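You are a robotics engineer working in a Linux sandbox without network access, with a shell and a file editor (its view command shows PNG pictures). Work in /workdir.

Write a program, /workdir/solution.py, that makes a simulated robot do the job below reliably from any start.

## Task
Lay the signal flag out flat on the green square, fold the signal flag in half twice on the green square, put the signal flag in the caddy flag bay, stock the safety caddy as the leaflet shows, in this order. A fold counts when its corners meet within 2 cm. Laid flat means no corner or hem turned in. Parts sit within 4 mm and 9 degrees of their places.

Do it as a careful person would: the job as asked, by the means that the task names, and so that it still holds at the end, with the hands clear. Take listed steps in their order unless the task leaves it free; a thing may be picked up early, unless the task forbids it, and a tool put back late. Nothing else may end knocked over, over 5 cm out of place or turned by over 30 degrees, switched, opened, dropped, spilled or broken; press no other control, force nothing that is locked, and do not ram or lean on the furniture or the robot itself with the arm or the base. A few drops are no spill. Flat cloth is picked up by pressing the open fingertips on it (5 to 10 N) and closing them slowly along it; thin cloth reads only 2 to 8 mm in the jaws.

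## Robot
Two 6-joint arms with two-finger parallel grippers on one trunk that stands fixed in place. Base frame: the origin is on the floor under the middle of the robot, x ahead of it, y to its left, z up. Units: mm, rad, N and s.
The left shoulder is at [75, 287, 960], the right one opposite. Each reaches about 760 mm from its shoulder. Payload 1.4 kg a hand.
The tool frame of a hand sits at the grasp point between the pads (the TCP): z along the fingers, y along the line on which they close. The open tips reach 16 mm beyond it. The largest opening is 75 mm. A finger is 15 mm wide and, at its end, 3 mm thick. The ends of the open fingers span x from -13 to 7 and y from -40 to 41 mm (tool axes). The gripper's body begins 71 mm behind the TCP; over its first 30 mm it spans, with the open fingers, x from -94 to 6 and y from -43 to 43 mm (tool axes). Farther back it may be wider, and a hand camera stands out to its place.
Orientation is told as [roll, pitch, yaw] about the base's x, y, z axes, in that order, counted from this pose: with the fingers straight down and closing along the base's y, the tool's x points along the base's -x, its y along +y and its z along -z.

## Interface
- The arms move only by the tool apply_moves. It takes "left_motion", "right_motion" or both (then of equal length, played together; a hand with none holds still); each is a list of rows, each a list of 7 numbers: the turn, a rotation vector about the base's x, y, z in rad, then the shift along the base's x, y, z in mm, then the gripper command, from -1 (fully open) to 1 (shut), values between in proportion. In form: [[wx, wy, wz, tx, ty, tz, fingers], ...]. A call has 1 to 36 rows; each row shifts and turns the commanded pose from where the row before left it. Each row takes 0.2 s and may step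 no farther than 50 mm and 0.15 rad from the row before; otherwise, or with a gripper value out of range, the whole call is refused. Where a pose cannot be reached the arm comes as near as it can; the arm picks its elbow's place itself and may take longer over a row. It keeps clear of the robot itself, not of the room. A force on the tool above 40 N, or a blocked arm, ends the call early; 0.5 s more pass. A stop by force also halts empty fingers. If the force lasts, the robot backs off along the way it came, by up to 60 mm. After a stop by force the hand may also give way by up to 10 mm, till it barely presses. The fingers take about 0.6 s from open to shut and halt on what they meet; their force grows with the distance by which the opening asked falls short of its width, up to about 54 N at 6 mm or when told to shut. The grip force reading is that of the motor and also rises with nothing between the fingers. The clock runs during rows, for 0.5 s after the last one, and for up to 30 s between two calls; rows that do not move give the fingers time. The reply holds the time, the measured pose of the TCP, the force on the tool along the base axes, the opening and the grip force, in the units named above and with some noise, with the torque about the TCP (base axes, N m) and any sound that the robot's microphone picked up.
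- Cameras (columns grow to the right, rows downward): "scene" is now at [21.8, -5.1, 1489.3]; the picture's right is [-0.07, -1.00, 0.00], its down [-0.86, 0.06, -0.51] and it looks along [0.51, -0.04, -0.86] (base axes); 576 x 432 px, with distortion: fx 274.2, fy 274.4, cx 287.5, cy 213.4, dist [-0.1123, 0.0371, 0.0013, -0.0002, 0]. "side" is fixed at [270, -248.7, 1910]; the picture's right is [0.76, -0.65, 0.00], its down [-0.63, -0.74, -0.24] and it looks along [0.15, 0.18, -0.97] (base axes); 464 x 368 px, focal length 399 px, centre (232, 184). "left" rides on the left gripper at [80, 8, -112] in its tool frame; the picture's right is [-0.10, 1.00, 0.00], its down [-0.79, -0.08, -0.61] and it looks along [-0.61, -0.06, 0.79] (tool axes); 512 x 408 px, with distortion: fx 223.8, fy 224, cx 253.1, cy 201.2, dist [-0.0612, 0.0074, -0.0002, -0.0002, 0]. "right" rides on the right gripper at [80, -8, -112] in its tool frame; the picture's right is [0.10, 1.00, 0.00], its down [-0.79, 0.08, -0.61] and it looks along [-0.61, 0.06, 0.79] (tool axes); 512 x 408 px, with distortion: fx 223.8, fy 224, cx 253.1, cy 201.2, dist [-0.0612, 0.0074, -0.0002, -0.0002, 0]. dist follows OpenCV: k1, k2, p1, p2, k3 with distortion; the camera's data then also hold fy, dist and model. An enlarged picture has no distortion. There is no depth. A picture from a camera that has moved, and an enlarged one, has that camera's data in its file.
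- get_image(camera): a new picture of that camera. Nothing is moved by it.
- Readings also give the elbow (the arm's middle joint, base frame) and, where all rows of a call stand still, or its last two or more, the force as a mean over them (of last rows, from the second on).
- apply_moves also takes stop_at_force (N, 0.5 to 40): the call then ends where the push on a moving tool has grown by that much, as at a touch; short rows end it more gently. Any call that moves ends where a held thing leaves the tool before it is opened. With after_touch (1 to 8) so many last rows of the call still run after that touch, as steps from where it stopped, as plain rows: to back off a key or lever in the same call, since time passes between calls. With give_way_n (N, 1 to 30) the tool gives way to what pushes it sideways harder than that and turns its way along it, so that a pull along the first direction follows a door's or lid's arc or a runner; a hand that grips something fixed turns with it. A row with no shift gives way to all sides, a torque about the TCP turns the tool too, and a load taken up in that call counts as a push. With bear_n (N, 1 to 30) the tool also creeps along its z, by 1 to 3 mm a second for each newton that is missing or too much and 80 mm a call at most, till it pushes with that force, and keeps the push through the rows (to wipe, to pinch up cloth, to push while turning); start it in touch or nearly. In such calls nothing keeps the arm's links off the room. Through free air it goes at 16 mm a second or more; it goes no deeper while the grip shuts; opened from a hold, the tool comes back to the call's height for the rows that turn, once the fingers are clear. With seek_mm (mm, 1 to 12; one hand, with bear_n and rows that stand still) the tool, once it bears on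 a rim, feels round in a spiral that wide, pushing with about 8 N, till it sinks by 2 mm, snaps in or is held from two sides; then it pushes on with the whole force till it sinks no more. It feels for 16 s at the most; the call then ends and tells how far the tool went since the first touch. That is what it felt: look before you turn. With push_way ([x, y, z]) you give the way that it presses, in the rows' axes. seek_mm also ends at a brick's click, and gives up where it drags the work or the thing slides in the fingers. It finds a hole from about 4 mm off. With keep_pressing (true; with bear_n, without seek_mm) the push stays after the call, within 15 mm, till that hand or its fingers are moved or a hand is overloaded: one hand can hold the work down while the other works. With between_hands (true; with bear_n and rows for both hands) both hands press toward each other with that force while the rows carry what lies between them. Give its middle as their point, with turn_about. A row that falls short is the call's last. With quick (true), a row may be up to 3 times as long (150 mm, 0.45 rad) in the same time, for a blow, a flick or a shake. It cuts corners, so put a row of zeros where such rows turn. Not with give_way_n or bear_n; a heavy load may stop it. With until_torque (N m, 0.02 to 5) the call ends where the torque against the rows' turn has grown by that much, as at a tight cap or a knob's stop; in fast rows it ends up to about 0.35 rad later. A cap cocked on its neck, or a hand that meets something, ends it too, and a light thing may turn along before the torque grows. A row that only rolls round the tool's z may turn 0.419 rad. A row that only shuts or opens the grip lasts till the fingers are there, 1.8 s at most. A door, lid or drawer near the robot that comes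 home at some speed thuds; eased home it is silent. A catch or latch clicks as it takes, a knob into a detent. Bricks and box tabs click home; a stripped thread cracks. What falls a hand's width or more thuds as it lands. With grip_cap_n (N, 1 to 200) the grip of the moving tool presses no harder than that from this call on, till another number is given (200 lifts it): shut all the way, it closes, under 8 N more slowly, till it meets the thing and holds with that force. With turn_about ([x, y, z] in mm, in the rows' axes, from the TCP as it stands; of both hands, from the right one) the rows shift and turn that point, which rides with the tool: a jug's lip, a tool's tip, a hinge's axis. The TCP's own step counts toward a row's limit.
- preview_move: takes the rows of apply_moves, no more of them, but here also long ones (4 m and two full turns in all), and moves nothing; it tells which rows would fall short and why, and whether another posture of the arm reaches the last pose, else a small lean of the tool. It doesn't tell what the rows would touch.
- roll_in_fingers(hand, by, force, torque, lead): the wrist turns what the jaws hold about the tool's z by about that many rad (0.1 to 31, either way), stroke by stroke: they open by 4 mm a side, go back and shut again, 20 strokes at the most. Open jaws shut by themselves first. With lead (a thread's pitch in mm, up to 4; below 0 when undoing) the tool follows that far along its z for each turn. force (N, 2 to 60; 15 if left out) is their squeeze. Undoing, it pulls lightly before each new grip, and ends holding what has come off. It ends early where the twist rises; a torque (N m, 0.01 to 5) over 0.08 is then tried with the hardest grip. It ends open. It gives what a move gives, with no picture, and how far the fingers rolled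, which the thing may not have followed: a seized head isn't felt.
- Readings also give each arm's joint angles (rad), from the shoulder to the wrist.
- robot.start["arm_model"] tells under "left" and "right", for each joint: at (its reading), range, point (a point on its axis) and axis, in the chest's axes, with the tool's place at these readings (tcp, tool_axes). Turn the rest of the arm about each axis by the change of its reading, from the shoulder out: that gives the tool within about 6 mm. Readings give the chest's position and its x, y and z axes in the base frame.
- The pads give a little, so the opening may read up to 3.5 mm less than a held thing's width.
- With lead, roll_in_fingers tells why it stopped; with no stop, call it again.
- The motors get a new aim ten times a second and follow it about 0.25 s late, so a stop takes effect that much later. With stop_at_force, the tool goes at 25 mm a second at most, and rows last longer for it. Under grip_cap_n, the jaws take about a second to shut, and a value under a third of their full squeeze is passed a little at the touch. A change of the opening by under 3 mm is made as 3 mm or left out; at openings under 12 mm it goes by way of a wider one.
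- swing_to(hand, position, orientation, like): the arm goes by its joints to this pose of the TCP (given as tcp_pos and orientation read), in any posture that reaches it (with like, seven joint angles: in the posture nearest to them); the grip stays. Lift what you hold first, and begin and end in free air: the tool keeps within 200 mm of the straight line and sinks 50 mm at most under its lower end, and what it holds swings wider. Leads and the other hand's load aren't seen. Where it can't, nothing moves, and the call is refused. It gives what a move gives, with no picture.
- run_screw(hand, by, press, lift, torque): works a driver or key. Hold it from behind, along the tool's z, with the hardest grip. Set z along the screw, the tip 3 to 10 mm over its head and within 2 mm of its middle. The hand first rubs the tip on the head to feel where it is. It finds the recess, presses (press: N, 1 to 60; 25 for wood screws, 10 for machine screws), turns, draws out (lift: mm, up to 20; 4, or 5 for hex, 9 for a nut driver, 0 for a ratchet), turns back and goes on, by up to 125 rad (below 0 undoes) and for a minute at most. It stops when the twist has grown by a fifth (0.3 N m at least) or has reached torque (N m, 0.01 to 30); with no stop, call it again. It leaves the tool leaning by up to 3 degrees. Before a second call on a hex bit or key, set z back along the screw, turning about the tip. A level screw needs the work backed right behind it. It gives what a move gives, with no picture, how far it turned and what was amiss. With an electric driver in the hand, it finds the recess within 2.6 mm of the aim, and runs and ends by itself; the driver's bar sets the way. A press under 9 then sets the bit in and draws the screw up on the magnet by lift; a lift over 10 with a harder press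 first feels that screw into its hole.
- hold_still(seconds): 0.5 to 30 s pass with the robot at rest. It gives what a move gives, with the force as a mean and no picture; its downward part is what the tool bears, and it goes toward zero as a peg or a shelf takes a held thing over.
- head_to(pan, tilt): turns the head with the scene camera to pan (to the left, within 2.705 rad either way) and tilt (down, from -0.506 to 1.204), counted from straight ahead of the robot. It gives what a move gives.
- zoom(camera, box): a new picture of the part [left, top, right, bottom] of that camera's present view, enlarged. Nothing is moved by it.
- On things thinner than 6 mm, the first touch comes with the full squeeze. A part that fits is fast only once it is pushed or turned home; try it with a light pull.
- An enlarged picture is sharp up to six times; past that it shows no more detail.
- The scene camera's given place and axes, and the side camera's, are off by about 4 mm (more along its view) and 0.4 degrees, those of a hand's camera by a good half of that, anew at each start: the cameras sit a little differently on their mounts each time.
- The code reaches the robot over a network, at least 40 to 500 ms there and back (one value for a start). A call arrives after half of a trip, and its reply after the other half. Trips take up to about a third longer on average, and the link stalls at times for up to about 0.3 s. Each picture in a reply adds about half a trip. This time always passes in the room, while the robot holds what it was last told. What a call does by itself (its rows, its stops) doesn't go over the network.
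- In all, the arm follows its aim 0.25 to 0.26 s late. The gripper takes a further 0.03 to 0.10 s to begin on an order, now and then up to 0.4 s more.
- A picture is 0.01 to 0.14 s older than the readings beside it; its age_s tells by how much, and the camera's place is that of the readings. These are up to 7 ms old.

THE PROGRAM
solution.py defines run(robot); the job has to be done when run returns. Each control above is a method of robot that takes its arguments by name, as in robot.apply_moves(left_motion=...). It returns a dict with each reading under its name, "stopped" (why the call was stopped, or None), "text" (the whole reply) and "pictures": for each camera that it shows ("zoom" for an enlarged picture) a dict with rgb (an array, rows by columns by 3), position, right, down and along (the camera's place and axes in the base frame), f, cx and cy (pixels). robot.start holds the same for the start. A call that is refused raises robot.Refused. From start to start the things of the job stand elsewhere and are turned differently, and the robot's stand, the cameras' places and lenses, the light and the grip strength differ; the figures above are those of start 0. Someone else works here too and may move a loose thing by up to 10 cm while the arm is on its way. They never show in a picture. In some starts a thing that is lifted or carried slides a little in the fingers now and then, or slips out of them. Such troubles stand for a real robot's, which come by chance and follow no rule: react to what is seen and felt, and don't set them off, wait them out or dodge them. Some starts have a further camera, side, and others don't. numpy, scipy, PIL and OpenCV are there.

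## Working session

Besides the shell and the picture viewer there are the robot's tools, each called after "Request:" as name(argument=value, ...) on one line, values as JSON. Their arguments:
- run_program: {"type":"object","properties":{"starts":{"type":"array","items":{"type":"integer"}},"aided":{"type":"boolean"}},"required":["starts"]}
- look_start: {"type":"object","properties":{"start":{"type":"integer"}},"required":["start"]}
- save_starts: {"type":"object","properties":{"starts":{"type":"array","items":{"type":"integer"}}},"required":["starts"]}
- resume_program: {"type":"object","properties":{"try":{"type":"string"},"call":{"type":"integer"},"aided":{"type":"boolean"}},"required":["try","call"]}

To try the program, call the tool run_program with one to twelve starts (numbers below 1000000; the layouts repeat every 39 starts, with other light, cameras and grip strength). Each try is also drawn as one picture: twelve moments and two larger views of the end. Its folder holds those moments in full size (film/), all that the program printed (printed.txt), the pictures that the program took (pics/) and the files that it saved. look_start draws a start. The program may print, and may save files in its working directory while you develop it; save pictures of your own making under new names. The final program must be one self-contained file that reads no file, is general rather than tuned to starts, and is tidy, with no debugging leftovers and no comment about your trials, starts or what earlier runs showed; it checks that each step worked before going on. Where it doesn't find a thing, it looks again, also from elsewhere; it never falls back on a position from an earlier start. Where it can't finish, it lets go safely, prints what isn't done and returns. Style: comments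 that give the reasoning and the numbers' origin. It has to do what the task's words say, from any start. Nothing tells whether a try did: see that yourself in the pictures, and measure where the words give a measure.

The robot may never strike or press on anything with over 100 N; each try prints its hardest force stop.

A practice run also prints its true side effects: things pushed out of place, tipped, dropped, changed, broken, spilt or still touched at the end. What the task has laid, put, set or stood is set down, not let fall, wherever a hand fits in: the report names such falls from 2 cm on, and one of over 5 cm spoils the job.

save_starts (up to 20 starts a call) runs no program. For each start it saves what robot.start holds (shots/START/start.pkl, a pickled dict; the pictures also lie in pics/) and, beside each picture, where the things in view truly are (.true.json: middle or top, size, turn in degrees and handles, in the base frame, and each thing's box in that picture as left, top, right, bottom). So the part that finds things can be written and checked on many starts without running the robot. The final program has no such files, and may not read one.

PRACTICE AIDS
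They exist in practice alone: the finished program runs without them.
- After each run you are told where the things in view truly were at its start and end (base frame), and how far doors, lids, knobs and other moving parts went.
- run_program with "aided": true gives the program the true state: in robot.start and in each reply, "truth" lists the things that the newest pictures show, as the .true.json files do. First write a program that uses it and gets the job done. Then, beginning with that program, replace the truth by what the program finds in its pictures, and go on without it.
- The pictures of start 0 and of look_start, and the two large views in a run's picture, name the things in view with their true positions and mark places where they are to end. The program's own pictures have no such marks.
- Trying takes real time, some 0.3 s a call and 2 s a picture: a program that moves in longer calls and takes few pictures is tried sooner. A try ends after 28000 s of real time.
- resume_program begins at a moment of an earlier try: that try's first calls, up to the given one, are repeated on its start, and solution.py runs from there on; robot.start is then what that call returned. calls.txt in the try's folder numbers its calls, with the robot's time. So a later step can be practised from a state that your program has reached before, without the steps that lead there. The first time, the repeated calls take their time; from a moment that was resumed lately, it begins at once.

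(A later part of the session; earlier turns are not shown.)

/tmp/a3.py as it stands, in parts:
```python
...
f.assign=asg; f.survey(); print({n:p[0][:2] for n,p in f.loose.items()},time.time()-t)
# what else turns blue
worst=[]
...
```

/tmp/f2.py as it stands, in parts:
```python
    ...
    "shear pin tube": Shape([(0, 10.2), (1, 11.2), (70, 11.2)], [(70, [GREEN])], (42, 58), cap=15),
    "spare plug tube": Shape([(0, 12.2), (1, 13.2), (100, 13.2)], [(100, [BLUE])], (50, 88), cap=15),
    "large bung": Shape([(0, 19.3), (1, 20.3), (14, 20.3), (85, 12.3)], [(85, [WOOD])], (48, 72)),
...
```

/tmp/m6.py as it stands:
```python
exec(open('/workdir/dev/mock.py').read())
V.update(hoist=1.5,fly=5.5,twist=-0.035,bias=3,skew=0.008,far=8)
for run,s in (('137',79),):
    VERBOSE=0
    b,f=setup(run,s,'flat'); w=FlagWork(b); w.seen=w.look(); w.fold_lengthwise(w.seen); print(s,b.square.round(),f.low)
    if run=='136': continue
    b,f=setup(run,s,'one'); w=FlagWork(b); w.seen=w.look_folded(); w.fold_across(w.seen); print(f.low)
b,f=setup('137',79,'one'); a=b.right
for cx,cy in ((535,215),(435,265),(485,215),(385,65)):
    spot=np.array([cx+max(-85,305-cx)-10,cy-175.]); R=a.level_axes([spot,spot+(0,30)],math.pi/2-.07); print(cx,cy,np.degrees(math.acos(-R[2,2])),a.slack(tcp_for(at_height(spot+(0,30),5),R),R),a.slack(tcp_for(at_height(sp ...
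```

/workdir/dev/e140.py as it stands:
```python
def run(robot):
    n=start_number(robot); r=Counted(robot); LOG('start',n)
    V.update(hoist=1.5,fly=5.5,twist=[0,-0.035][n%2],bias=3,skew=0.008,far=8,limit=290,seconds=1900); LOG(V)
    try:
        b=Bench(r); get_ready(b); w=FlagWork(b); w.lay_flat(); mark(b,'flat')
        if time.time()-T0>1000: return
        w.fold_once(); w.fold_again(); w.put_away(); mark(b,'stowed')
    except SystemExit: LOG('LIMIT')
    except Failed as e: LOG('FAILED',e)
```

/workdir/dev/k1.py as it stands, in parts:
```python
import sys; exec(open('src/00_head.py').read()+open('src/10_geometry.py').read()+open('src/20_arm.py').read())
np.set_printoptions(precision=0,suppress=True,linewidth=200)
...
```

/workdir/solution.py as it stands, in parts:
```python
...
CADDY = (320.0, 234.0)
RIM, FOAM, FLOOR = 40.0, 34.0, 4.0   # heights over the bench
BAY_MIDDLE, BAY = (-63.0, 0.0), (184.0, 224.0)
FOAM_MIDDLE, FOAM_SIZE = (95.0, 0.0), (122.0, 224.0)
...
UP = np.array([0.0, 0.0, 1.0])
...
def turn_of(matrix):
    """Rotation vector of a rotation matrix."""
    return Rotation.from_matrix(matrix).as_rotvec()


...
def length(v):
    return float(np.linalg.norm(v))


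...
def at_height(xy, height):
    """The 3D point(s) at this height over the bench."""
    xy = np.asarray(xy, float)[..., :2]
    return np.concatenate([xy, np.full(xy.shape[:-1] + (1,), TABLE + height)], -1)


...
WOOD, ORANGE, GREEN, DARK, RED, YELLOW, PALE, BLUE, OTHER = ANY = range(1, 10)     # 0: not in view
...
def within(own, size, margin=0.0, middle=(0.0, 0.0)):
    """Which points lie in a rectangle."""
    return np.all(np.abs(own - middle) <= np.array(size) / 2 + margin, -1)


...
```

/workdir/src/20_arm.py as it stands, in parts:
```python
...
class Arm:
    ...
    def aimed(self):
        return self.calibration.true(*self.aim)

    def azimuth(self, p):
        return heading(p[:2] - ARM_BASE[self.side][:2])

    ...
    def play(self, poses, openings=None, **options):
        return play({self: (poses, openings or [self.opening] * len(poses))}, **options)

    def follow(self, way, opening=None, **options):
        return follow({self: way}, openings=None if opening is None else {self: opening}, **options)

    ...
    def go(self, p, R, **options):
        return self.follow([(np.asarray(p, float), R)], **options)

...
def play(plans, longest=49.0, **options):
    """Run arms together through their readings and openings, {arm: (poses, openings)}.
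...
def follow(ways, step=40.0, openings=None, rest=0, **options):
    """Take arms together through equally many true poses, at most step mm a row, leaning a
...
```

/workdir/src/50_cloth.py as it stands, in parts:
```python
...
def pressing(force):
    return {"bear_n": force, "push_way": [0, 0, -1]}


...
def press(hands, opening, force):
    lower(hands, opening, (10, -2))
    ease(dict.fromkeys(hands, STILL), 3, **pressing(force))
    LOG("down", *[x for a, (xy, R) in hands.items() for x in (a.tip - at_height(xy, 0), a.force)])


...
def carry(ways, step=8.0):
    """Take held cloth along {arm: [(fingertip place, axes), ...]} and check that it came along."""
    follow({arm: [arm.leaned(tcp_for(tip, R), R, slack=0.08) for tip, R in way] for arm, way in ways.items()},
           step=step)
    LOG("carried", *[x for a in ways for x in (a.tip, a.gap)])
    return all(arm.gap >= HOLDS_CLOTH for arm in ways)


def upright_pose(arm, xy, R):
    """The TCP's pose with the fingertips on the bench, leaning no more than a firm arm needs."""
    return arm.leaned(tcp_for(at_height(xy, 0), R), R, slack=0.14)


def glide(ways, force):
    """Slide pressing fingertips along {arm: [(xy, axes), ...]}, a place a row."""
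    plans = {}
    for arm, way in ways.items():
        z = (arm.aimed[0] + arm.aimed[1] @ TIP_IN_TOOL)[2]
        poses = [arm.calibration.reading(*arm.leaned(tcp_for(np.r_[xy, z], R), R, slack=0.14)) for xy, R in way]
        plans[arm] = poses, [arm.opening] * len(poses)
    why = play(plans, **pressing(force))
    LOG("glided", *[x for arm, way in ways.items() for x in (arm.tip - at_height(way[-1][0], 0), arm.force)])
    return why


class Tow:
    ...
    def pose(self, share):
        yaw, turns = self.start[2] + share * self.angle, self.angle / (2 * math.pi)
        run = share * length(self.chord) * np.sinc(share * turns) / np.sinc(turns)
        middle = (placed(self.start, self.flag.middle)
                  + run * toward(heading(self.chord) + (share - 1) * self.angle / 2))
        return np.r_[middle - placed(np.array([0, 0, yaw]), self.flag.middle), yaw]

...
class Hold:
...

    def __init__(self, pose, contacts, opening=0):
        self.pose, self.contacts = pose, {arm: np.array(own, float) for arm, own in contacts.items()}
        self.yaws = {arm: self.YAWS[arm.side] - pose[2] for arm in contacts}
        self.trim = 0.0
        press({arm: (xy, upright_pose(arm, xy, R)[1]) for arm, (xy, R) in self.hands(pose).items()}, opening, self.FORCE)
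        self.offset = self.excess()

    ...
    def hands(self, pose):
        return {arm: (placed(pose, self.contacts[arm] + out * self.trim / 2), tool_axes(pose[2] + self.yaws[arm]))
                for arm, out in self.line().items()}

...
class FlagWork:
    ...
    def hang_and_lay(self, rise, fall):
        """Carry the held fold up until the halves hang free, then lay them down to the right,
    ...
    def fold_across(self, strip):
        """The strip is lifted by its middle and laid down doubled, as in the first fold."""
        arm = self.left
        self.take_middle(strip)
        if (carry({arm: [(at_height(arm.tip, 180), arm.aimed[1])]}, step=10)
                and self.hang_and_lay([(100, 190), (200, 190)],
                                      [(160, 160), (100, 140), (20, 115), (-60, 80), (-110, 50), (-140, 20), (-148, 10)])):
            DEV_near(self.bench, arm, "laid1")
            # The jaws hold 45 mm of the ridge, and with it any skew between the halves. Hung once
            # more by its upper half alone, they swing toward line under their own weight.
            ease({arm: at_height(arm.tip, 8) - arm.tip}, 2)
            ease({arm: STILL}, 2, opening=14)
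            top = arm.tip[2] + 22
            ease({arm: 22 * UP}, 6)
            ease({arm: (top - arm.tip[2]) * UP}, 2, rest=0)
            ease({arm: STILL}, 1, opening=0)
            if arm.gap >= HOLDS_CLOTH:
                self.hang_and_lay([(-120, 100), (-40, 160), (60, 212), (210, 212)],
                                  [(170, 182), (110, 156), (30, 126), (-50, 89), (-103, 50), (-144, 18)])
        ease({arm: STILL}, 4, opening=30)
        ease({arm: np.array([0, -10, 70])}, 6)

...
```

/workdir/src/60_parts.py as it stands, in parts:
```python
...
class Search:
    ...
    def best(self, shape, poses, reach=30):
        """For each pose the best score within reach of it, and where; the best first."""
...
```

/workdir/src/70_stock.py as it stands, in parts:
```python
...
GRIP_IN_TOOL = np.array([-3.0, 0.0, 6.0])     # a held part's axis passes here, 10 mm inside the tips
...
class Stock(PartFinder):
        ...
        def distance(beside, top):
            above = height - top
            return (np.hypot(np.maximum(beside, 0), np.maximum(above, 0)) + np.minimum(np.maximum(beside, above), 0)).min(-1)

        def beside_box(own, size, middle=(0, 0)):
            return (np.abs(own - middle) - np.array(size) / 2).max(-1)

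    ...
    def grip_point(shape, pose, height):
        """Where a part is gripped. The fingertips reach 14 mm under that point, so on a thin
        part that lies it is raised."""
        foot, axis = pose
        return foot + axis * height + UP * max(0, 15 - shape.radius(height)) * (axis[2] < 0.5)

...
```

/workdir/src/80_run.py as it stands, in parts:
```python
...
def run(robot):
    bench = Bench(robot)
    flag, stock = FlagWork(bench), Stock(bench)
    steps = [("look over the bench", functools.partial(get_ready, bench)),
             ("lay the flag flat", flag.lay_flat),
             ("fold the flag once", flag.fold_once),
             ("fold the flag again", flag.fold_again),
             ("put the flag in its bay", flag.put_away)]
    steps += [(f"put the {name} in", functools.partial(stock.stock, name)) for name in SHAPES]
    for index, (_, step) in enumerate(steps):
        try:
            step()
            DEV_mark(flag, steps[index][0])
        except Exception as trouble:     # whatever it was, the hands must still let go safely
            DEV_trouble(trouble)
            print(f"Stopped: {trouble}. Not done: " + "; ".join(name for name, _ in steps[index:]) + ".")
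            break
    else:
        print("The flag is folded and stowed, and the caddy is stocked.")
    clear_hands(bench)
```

View /workdir/v/m.png

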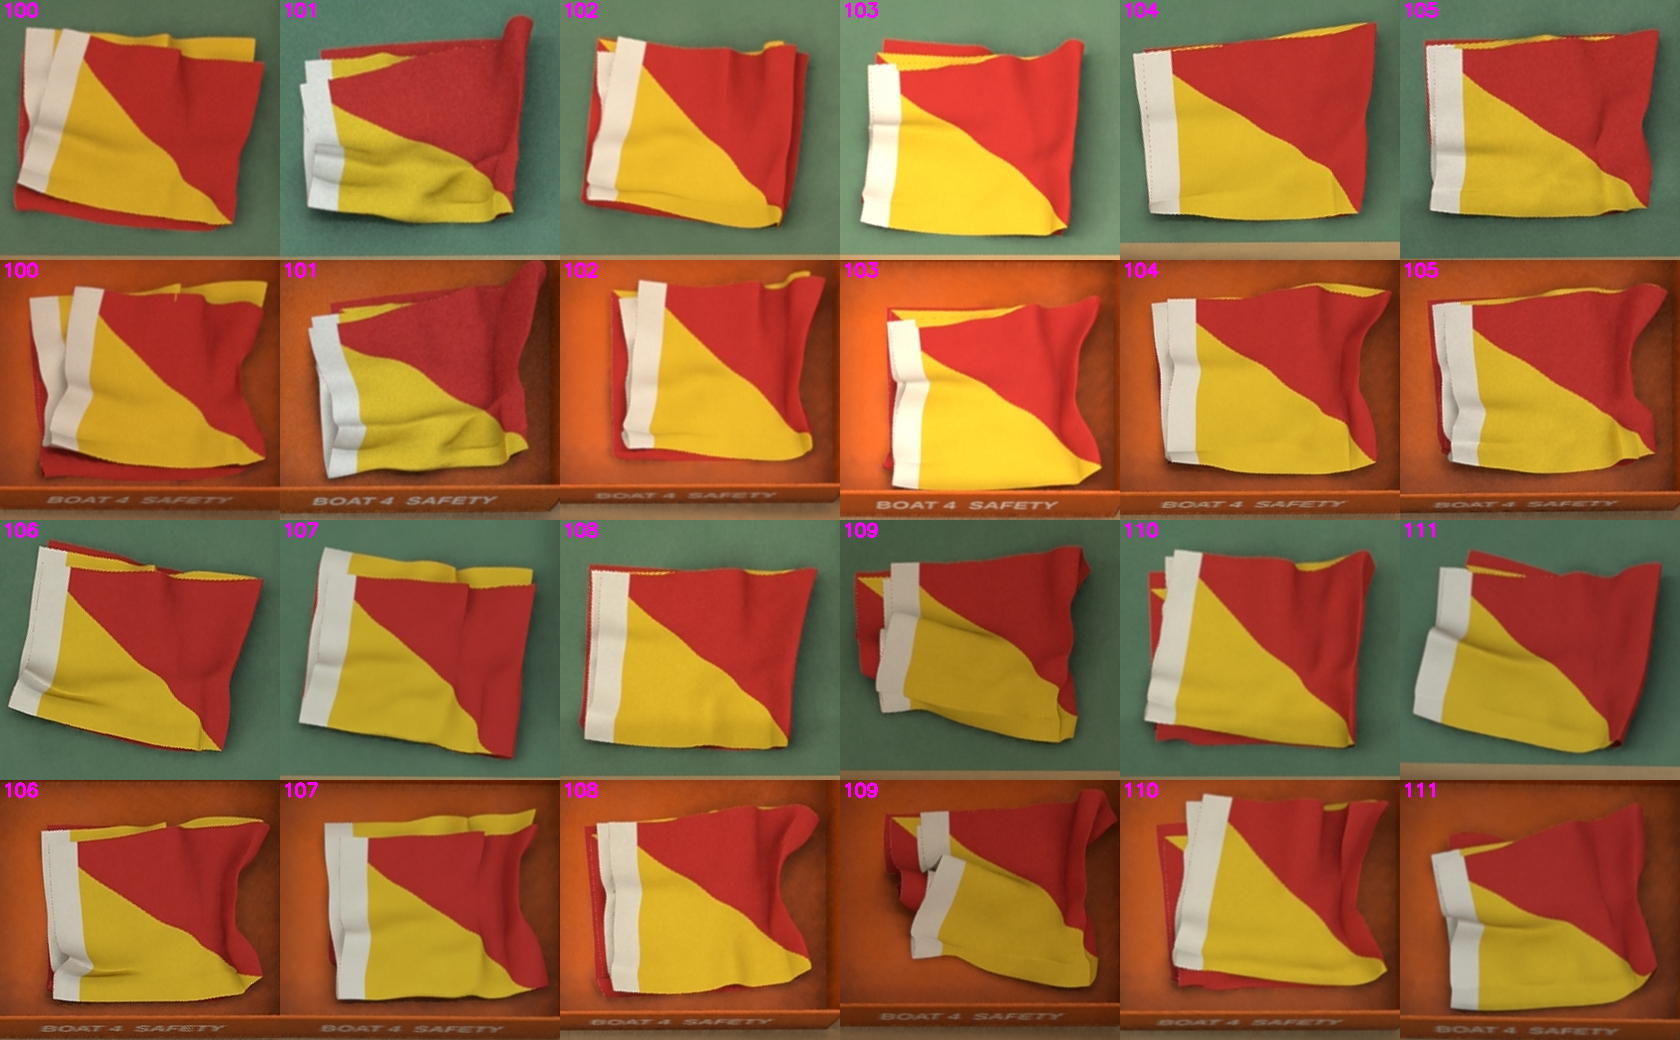

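```bash
cd /workdir; sed -i 's/Shape(\[(0, 12.2), (1, 13.2), (100, 13.2)\], \[(100, \[BLUE\])\], (50, 88), cap=15)/Shape([(0, 12.2), (1, 13.2), (100, 13.2)], [(43, [BLUE, DARK]), (100, [BLUE])], (50, 88), cap=15)/' src/60_parts.py; python3 tools/final.py /tmp/f2.py | tail -1; awk 'length>120{print FNR": "$0}' /tmp/f2.py; grep -n -i "trial\|start [0-9]\|starts\|earlier run\|todo\|debug" /tmp/f2.py; sed -n '/^def play/,/^def ease/p' /tmp/f2.py; sed -n '/^def glide/,/^class Tow/p' /tmp/f2.py; grep -n "glide(" /tmp/f2.py; sed -i 's/^# what else turns blue/raise SystemExit/' /tmp/a3.py; python3 /tmp/a3.py
```

```text
lines 2238 longest 140 over120 15
1095:         press({arm: (xy, upright_pose(arm, xy, R)[1]) for arm, (xy, R) in self.hands(pose).items()}, opening, self.FORCE)
1350:                                       [(160, 160), (100, 140), (20, 115), (-60, 80), (-110, 50), (-140, 20), (-148, 10)])):
1396:         inside, outside = (4 * (cloth & where).sum() for where in (within(own, BAY, 0, BAY_MIDDLE), own[..., 1] > CADDY[1] / 2 + 4))
1516:     "spare plug tube": Shape([(0, 12.2), (1, 13.2), (100, 13.2)], [(43, [BLUE, DARK]), (100, [BLUE])], (50, 88), cap=15),
1714:             lying = [near for _, *pose in likely[:16] for near in swivelled(shape, pose, np.radians([-5, -2.5, 0, 2.5, 5]))]
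1717:             sightings += [(score, name, foot, axis) for score, foot, axis in fine.best(shape, lying, 6) + fine.best(shape, leaning, 3)]
1836:             return (np.hypot(np.maximum(beside, 0), np.maximum(above, 0)) + np.minimum(np.maximum(beside, above), 0)).min(-1)
1842:         gaps = [height.min(-1), distance(beside_box(own, CADDY), FLOOR + 8), distance(beside_box(own, FOAM_SIZE, FOAM_MIDDLE), FOAM - 2),
1843:                 *(distance(np.abs(beside) - 2.5, RIM) for beside in (beside_box(own, CADDY) + 2.5, beside_box(own, BAY, BAY_MIDDLE) - 2.5)),
1866:                     p = pose[0] + leaned @ (self.grip_point(shape, pose, height) - pose[0] - R @ GRIP_IN_TOOL) + rise * UP
1897:                     put, putting = self.best_way(puttings, self.grip_point(shape, goal or seat, height), width + 7, others)
1899:                         take, taking = self.best_way(takings, self.grip_point(shape, source, height), opening, {**others, name: source})
1945:         for yaw, tilt in [(yaw, tilt * share) for share in (1, 0.6, 0.2)] + [(arm.azimuth(xy), t) for t in (0, 0.4, 0.8)]:
2016:         return not (arm.go(*a, step=15) or arm.follow(way[2::2], step=22) or arm.go(*end, step=14, rest=2)) and self.holds
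2057:         scores = np.max([search.edge_score(outline.points[arc], outline.along[arc], aside * side - np.outer(slides, axis))
816:        starts = [np.zeros(6)]
819:            starts.append(np.linalg.solve(scale, np.r_[twist, np.cross(twist, tcp - view.p)]))
821:                       reaches=(14, 10, 7, 5, 3, 2) if unsure else (8, 5, 3, 2)) for first in starts),
def play(plans, longest=49.0, **options):
    """Run arms together through their readings and openings, {arm: (poses, openings)}.
    Gives why they stopped early, or None."""
    rows, last = [], {arm: arm.aim for arm in plans}
    for k in range(len(next(iter(plans.values()))[0])):
        goal = {arm: poses[k] for arm, (poses, _) in plans.items()}
        rows += [{arm: (row[arm], plans[arm][1][k]) for arm in plans} for row in divide(last, goal, longest)]
        last = goal
    for first in range(0, len(rows), 36):
        part = rows[first:first + 36]
        motions = {f"{arm.side}_motion": [arm.row(*row[arm]) for row in part] for arm in plans}
        reply = next(iter(plans)).robot.apply_moves(**motions, **options)
        why = reply["stopped"] or ("out of reach" if "out of reach" in reply["text"] else None)
        for arm in plans:
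            arm.note(reply)
            if why:
                # The command now lies about as far along the rows as the tool got.
                _, R = min((row[arm][0] for row in part), key=lambda pose: length(pose[0] - arm.read[0]))
                arm.aim = arm.read[0], R if length(turn_of(R @ arm.read[1].T)) < 0.04 else arm.read[1]
        if why:
            return why
    return None


def ease(shifts, rows, opening=None, rest=1, **options):
def glide(ways, force):
    """Slide pressing fingertips along {arm: [(xy, axes), ...]}, a place a row."""
    plans = {}
    for arm, way in ways.items():
        z = (arm.aimed[0] + arm.aimed[1] @ TIP_IN_TOOL)[2]
        poses = [arm.calibration.reading(*arm.leaned(tcp_for(np.r_[xy, z], R), R, slack=0.14)) for xy, R in way]
        plans[arm] = poses, [arm.opening] * len(poses)
    why = play(plans, **pressing(force))
    return why


class Tow:
1045:def glide(ways, force):
1131:            glide({arm: [row[arm] for row in rows] for arm in self.contacts}, self.FORCE)
1214:        glide({arm: list(zip(tips, axes))[1:]}, 3)
435_zoom (np.float64(0.671903813499251), array([ 498.5, -351. ,  740. ]))
448_zoom (np.float64(0.6502234256424191), array([ 494., -354.,  740.]))
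0.66 {'flashlight': 0.54, 'signal horn': 0.84, 'shear pin tube': 0.9, 'spare plug tube': 0.81, 'large bung': 0.78, 'medium bung': 0.77, 'small bung': 0.78, 'patch tub': 0.87} 7
0.66 {'flashlight': 0.86, 'signal horn': 0.84, 'shear pin tube': 0.9, 'spare plug tube': 0.81, 'large bung': 0.78, 'medium bung': 0.77, 'small bung': 0.78, 'patch tub': 0.87} 8
{'shear pin tube': array([ 278., -523.]), 'patch tub': array([ 274., -419.]), 'flashlight': array([ 528., -411.]), 'signal horn': array([ 438., -353.]), 'spare plug tube': array([ 210., -365.]), 'small bung': array([ 402., -577.]), 'large bung': array([ 300., -349.]), 'medium bung': array([ 444., -423.])} 18.964685201644897
```

```bash
cd /workdir; python3 - <<'E'
def edit(p,*pairs):
    s=open(p).read()
    for a,b in pairs:
        assert s.count(a)==1,a
        s=s.replace(a,b)
    open(p,'w').write(s)
edit('src/20_arm.py',("""                arm.aim = arm.read[0], R if length(turn_of(R @ arm.read[1].T)) < 0.04 else arm.read[1]
""",)*2)
edit('src/50_cloth.py',
("""        press({arm: (xy, upright_pose(arm, xy, R)[1]) for arm, (xy, R) in self.hands(pose).items()}, opening, self.FORCE)
""","""        press({arm: (xy, upright_pose(arm, xy, R)[1]) for arm, (xy, R) in self.hands(pose).items()}, 0, self.FORCE)
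"""),
("def __init__(self, pose, contacts, opening=0):","def __init__(self, pose, contacts):"),
("    why = play(plans, **pressing(force))\n","    play(plans, **pressing(force))\n"),
("""arm.force)])
    return why
""","""arm.force)])
"""),
("""        if (carry({arm: [(at_height(arm.tip, 180), arm.aimed[1])]}, step=10)
                and self.hang_and_lay([(100, 190), (200, 190)],
                                      [(160, 160), (100, 140), (20, 115), (-60, 80), (-110, 50), (-140, 20), (-148, 10)])):
""","""        fall = [(160, 160), (100, 140), (20, 115), (-60, 80), (-110, 50), (-140, 20), (-148, 10)]
        if (carry({arm: [(at_height(arm.tip, 180), arm.aimed[1])]}, step=10)
                and self.hang_and_lay([(100, 190), (200, 190)], fall)):
"""),
("""        inside, outside = (4 * (cloth & where).sum() for where in (within(own, BAY, 0, BAY_MIDDLE), own[..., 1] > CADDY[1] / 2 + 4))
""","""        # Areas in square mm; the packet covers about 14000.
        inside = 4 * (cloth & within(own, BAY, 0, BAY_MIDDLE)).sum()
        outside = 4 * (cloth & (own[..., 1] > CADDY[1] / 2 + 4)).sum()
"""))
edit('src/60_parts.py',("(100, 13.2)], [(43, [BLUE, DARK])","(100, 13.2)],\n                             [(43, [BLUE, DARK])"))
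edit('src/70_stock.py',
("for _, *pose in likely[:16] for near in swivelled","for _, *pose in likely[:16]\n                     for near in swivelled"),
("[(score, name, foot, axis) for score, foot, axis in fine.best(shape, lying, 6)","[(score, name, foot, axis) for score, foot, axis\n                          in fine.best(shape, lying, 6)"),
("""            return (np.hypot(np.maximum(beside, 0), np.maximum(above, 0)) + np.minimum(np.maximum(beside, above), 0)).min(-1)
""","""            outside = np.hypot(np.maximum(beside, 0), np.maximum(above, 0))
            return (outside + np.minimum(np.maximum(beside, above), 0)).min(-1)
"""),
("FLOOR + 8), distance(beside_box(own, FOAM_SIZE","FLOOR + 8),\n                distance(beside_box(own, FOAM_SIZE"),
("- 2.5, RIM) for beside in","- 2.5, RIM)\n                  for beside in"),
("""                    p = pose[0] + leaned @ (self.grip_point(shape, pose, height) - pose[0] - R @ GRIP_IN_TOOL) + rise * UP
""","""                    from_foot = self.grip_point(shape, pose, height) - pose[0] - R @ GRIP_IN_TOOL
                    p = pose[0] + leaned @ from_foot + rise * UP
"""),
("self.grip_point(shape, goal or seat, height), width + 7, others)","self.grip_point(shape, goal or seat, height),\n                                                 width + 7, others)"),
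("self.grip_point(shape, source, height), opening, {**others","self.grip_point(shape, source, height),\n                                                     opening, {**others"),
("""        for yaw, tilt in [(yaw, tilt * share) for share in (1, 0.6, 0.2)] + [(arm.azimuth(xy), t) for t in (0, 0.4, 0.8)]:
""","""        for yaw, tilt in ([(yaw, tilt * share) for share in (1, 0.6, 0.2)]
                          + [(arm.azimuth(xy), t) for t in (0, 0.4, 0.8)]):
"""),
("""        return not (arm.go(*a, step=15) or arm.follow(way[2::2], step=22) or arm.go(*end, step=14, rest=2)) and self.holds
""","""        stopped = arm.go(*a, step=15) or arm.follow(way[2::2], step=22) or arm.go(*end, step=14, rest=2)
        return not stopped and self.holds
"""),
("outline.along[arc], aside * side - np.outer(slides, axis))","outline.along[arc],\n                                           aside * side - np.outer(slides, axis))"))
edit('src/80_run.py',("""        print("The flag is folded and stowed, and the caddy is stocked.")""",)*2)
E
python3 tools/final.py | grep -v "unused local"; python3 -m py_compile solution.py; diff dev/final_v1.py solution.py | grep '^[<>]' | cut -c1-150; cp solution.py dev/final_v2.py; tools/b.sh dev/e140.py; timeout 100 python3 /tmp/m6.py | head -2; cp dev/final_v2.py solution.py
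```

```text
lines 2251 longest 120 over120 0
>     # Where the blue tube mirrors the bench in warm light, its saturation sinks to about 0.2.
>     classes[(hue > 215) & (hue < 265) & (sat > 0.17) & (val > 0.27) & (val < 0.55)] = BLUE
<     why = play(plans, **pressing(force))
<     return why
>     play(plans, **pressing(force))
<     def __init__(self, pose, contacts, opening=0):
>     def __init__(self, pose, contacts):
<         press({arm: (xy, upright_pose(arm, xy, R)[1]) for arm, (xy, R) in self.hands(pose).items()}, opening, self.FORCE)
>         press({arm: (xy, upright_pose(arm, xy, R)[1]) for arm, (xy, R) in self.hands(pose).items()}, 0, self.FORCE)
<         # At the limp fly, the crease's loop takes about 8 mm from the under half. Pinching 4 mm
<         # beyond the middle there makes up for that.
<         spots = {self.left: placed(flag.pose, (np.mean(flag.sides(HOIST - BAND - 12)), HOIST - 18)),
<                  self.right: placed(flag.pose, (np.mean(flag.sides(fly)) + 4, fly))}
>         # The crease's loop takes about 2 mm from the under half at the hoist, and 6 mm at the limp
>         # fly. Pinching half as much beyond the middle makes up for that.
>         spots = {self.left: placed(flag.pose, (np.mean(flag.sides(HOIST - BAND - 12)) + 1, HOIST - 18)),
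>                  self.right: placed(flag.pose, (np.mean(flag.sides(fly)) + 3, fly))}
<         # The band makes the hoist half the longer one in the fold's loop, by about 8 mm: the grip
<         # goes half of that toward it. The strip's point of balance is 10 mm beyond its middle.
<         start, middle = placed(line, [(near + 15, 4), ((near + far) / 2 + 10, 4)])
>         # The band makes the hoist half come out about 8 mm longer, and stowing draws it back by 5.
>         # A grip 2 mm toward it suits both. The strip balances 10 mm beyond its middle.
>         start, middle = placed(line, [(near + 15, 2), ((near + far) / 2 + 10, 2)])
>         fall = [(160, 160), (100, 140), (20, 115), (-60, 80), (-110, 50), (-140, 20), (-148, 10)]
<                 and self.hang_and_lay([(100, 190), (200, 190)],
<                                       [(160, 160), (100, 140), (20, 115), (-60, 80), (-110, 50), (-140, 20), (-148, 10)])):
>                 and self.hang_and_lay([(100, 190), (200, 190)], fall)):
<         inside, outside = (4 * (cloth & where).sum() for where in (within(own, BAY, 0, BAY_MIDDLE), own[..., 1] > CADDY[1] / 2 + 4))
>         # Areas in square mm; the packet covers about 14000.
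>         inside = 4 * (cloth & within(own, BAY, 0, BAY_MIDDLE)).sum()
>         outside = 4 * (cloth & (own[..., 1] > CADDY[1] / 2 + 4)).sum()
<     "spare plug tube": Shape([(0, 12.2), (1, 13.2), (100, 13.2)], [(100, [BLUE])], (50, 88), cap=15),
>     "spare plug tube": Shape([(0, 12.2), (1, 13.2), (100, 13.2)],
>                              [(43, [BLUE, DARK]), (100, [BLUE])], (50, 88), cap=15),
<         for xy in ((60, -300), (-60, -420), (150, -220), (130, 0)):
<             p = at_height(placed(bench.caddy, xy), 290)
<             arm.travel(p, bench.least_tilt(arm, p), opening=FULL_GAP, clear=170)
>         for xy in ((30, -250), (170, -280), (-120, -300), (30, -430), (80, 0)):
>             arm.travel(*self.overlooking(placed(bench.caddy, xy)), opening=FULL_GAP, clear=170)
>     def overlooking(self, xy):
>         """A pose from which the hand's camera has a spot midway between its picture's upper edge
>         and the fingertips, which show in row 175."""
>         arm, base = self.arm, ARM_BASE["right"][:2]
>         places = [at_height(base + reach * unit(xy - base), 270) for reach in range(250, 460, 20)]
>         return min(((p, self.bench.least_tilt(arm, p)) for p in places),
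>                    key=lambda pose: abs(arm.lens.at(*arm.camera_pose(*pose)).project(at_height(xy, 50))[1] - 90))
> 
<         for name, pose in self.poses.items():
<             if name not in names:
<                 self.hide(view, name, pose, 1.0)
<             lying = [near for _, *pose in likely[:16] for near in swivelled(shape, pose, np.radians([-5, -2.5, 0, 2.5, 5]))]
>             lying = [near for _, *pose in likely[:16]
>                      for near in swivelled(shape, pose, np.radians([-5, -2.5, 0, 2.5, 5]))]
<             sightings += [(score, name, foot, axis) for score, foot, axis in fine.best(shape, lying, 6) + fine.best(shape, leaning, 3)]
>             sightings += [(score, name, foot, axis) for score, foot, axis
>                           in fine.best(shape, lying, 6) + fine.best(shape, leaning, 3)]
<     def assign(self, sightings):
>     def assign(self, sightings, least=FOUND):
<         for score, name, *pose in sorted((sighting for sighting in sightings if sighting[0] > FOUND), key=rank):
>         for score, name, *pose in sorted((sighting for sighting in sightings if sighting[0] > least), key=rank):
<             for look, also in [(self.standing, None)] + [(self.fallen, doubted)] * self.upset:
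<                 names = [name for name in SHAPES if name not in self.poses or name == also]
<                 sightings += [sighting for view in views if names for sighting in look(view, names)]
>             # Each search masks what has been found, so the second sees parts that stand behind others.
>             for look in [self.standing] * 2 + [self.fallen] * self.upset:
>                 names = [name for name in SHAPES if name not in self.poses or name == doubted]
>                 for view in views if names else ():
>                     for name in self.poses.keys() - names:
>                         self.hide(view, name, self.poses[name], 1.0)
>                     sightings += look(view, names)
>         self.assign(sightings, least=0.5)       # half hidden; the hand looks again before it grips
<             return (np.hypot(np.maximum(beside, 0), np.maximum(above, 0)) + np.minimum(np.maximum(beside, above), 0)).min(-1)
>             outside = np.hypot(np.maximum(beside, 0), np.maximum(above, 0))
>             return (outside + np.minimum(np.maximum(beside, above), 0)).min(-1)
<         gaps = [height.min(-1), distance(beside_box(own, CADDY), FLOOR + 8), distance(beside_box(own, FOAM_SIZE, FOAM_MIDDLE), FOAM - 2),
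<                 *(distance(np.abs(beside) - 2.5, RIM) for beside in (beside_box(own, CADDY) + 2.5, beside_box(own, BAY, BAY_MIDDLE) - 2.5)),
>         gaps = [height.min(-1), distance(beside_box(own, CADDY), FLOOR + 8),
>                 distance(beside_box(own, FOAM_SIZE, FOAM_MIDDLE), FOAM - 2),
>                 *(distance(np.abs(beside) - 2.5, RIM)
>                   for beside in (beside_box(own, CADDY) + 2.5, beside_box(own, BAY, BAY_MIDDLE) - 2.5)),
<                     p = pose[0] + leaned @ (self.grip_point(shape, pose, height) - pose[0] - R @ GRIP_IN_TOOL) + rise * UP
>                     from_foot = self.grip_point(shape, pose, height) - pose[0] - R @ GRIP_IN_TOOL
>                     p = pose[0] + leaned @ from_foot + rise * UP
<                     put, putting = self.best_way(puttings, self.grip_point(shape, goal or seat, height), width + 7, others)
>                     put, putting = self.best_way(puttings, self.grip_point(shape, goal or seat, height),
>                                                  width + 7, others)
<                         take, taking = self.best_way(takings, self.grip_point(shape, source, height), opening, {**others, name: source})
>                         take, taking = self.best_way(takings, self.grip_point(shape, source, height),
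>                                                      opening, {**others, name: source})
<         for yaw, tilt in [(yaw, tilt * share) for share in (1, 0.6, 0.2)] + [(arm.azimuth(xy), t) for t in (0, 0.4, 0.8)]:
>         for yaw, tilt in ([(yaw, tilt * share) for share in (1, 0.6, 0.2)]
>                           + [(arm.azimuth(xy), t) for t in (0, 0.4, 0.8)]):
<         return not (arm.go(*a, step=15) or arm.follow(way[2::2], step=22) or arm.go(*end, step=14, rest=2)) and self.holds
>         stopped = arm.go(*a, step=15) or arm.follow(way[2::2], step=22) or arm.go(*end, step=14, rest=2)
>         return not stopped and self.holds
<         scores = np.max([search.edge_score(outline.points[arc], outline.along[arc], aside * side - np.outer(slides, axis))
>         scores = np.max([search.edge_score(outline.points[arc], outline.along[arc],
>                                            aside * side - np.outer(slides, axis))
79 [436. 264.   0.] 0.2806899604274439
0.0763883633085218
```

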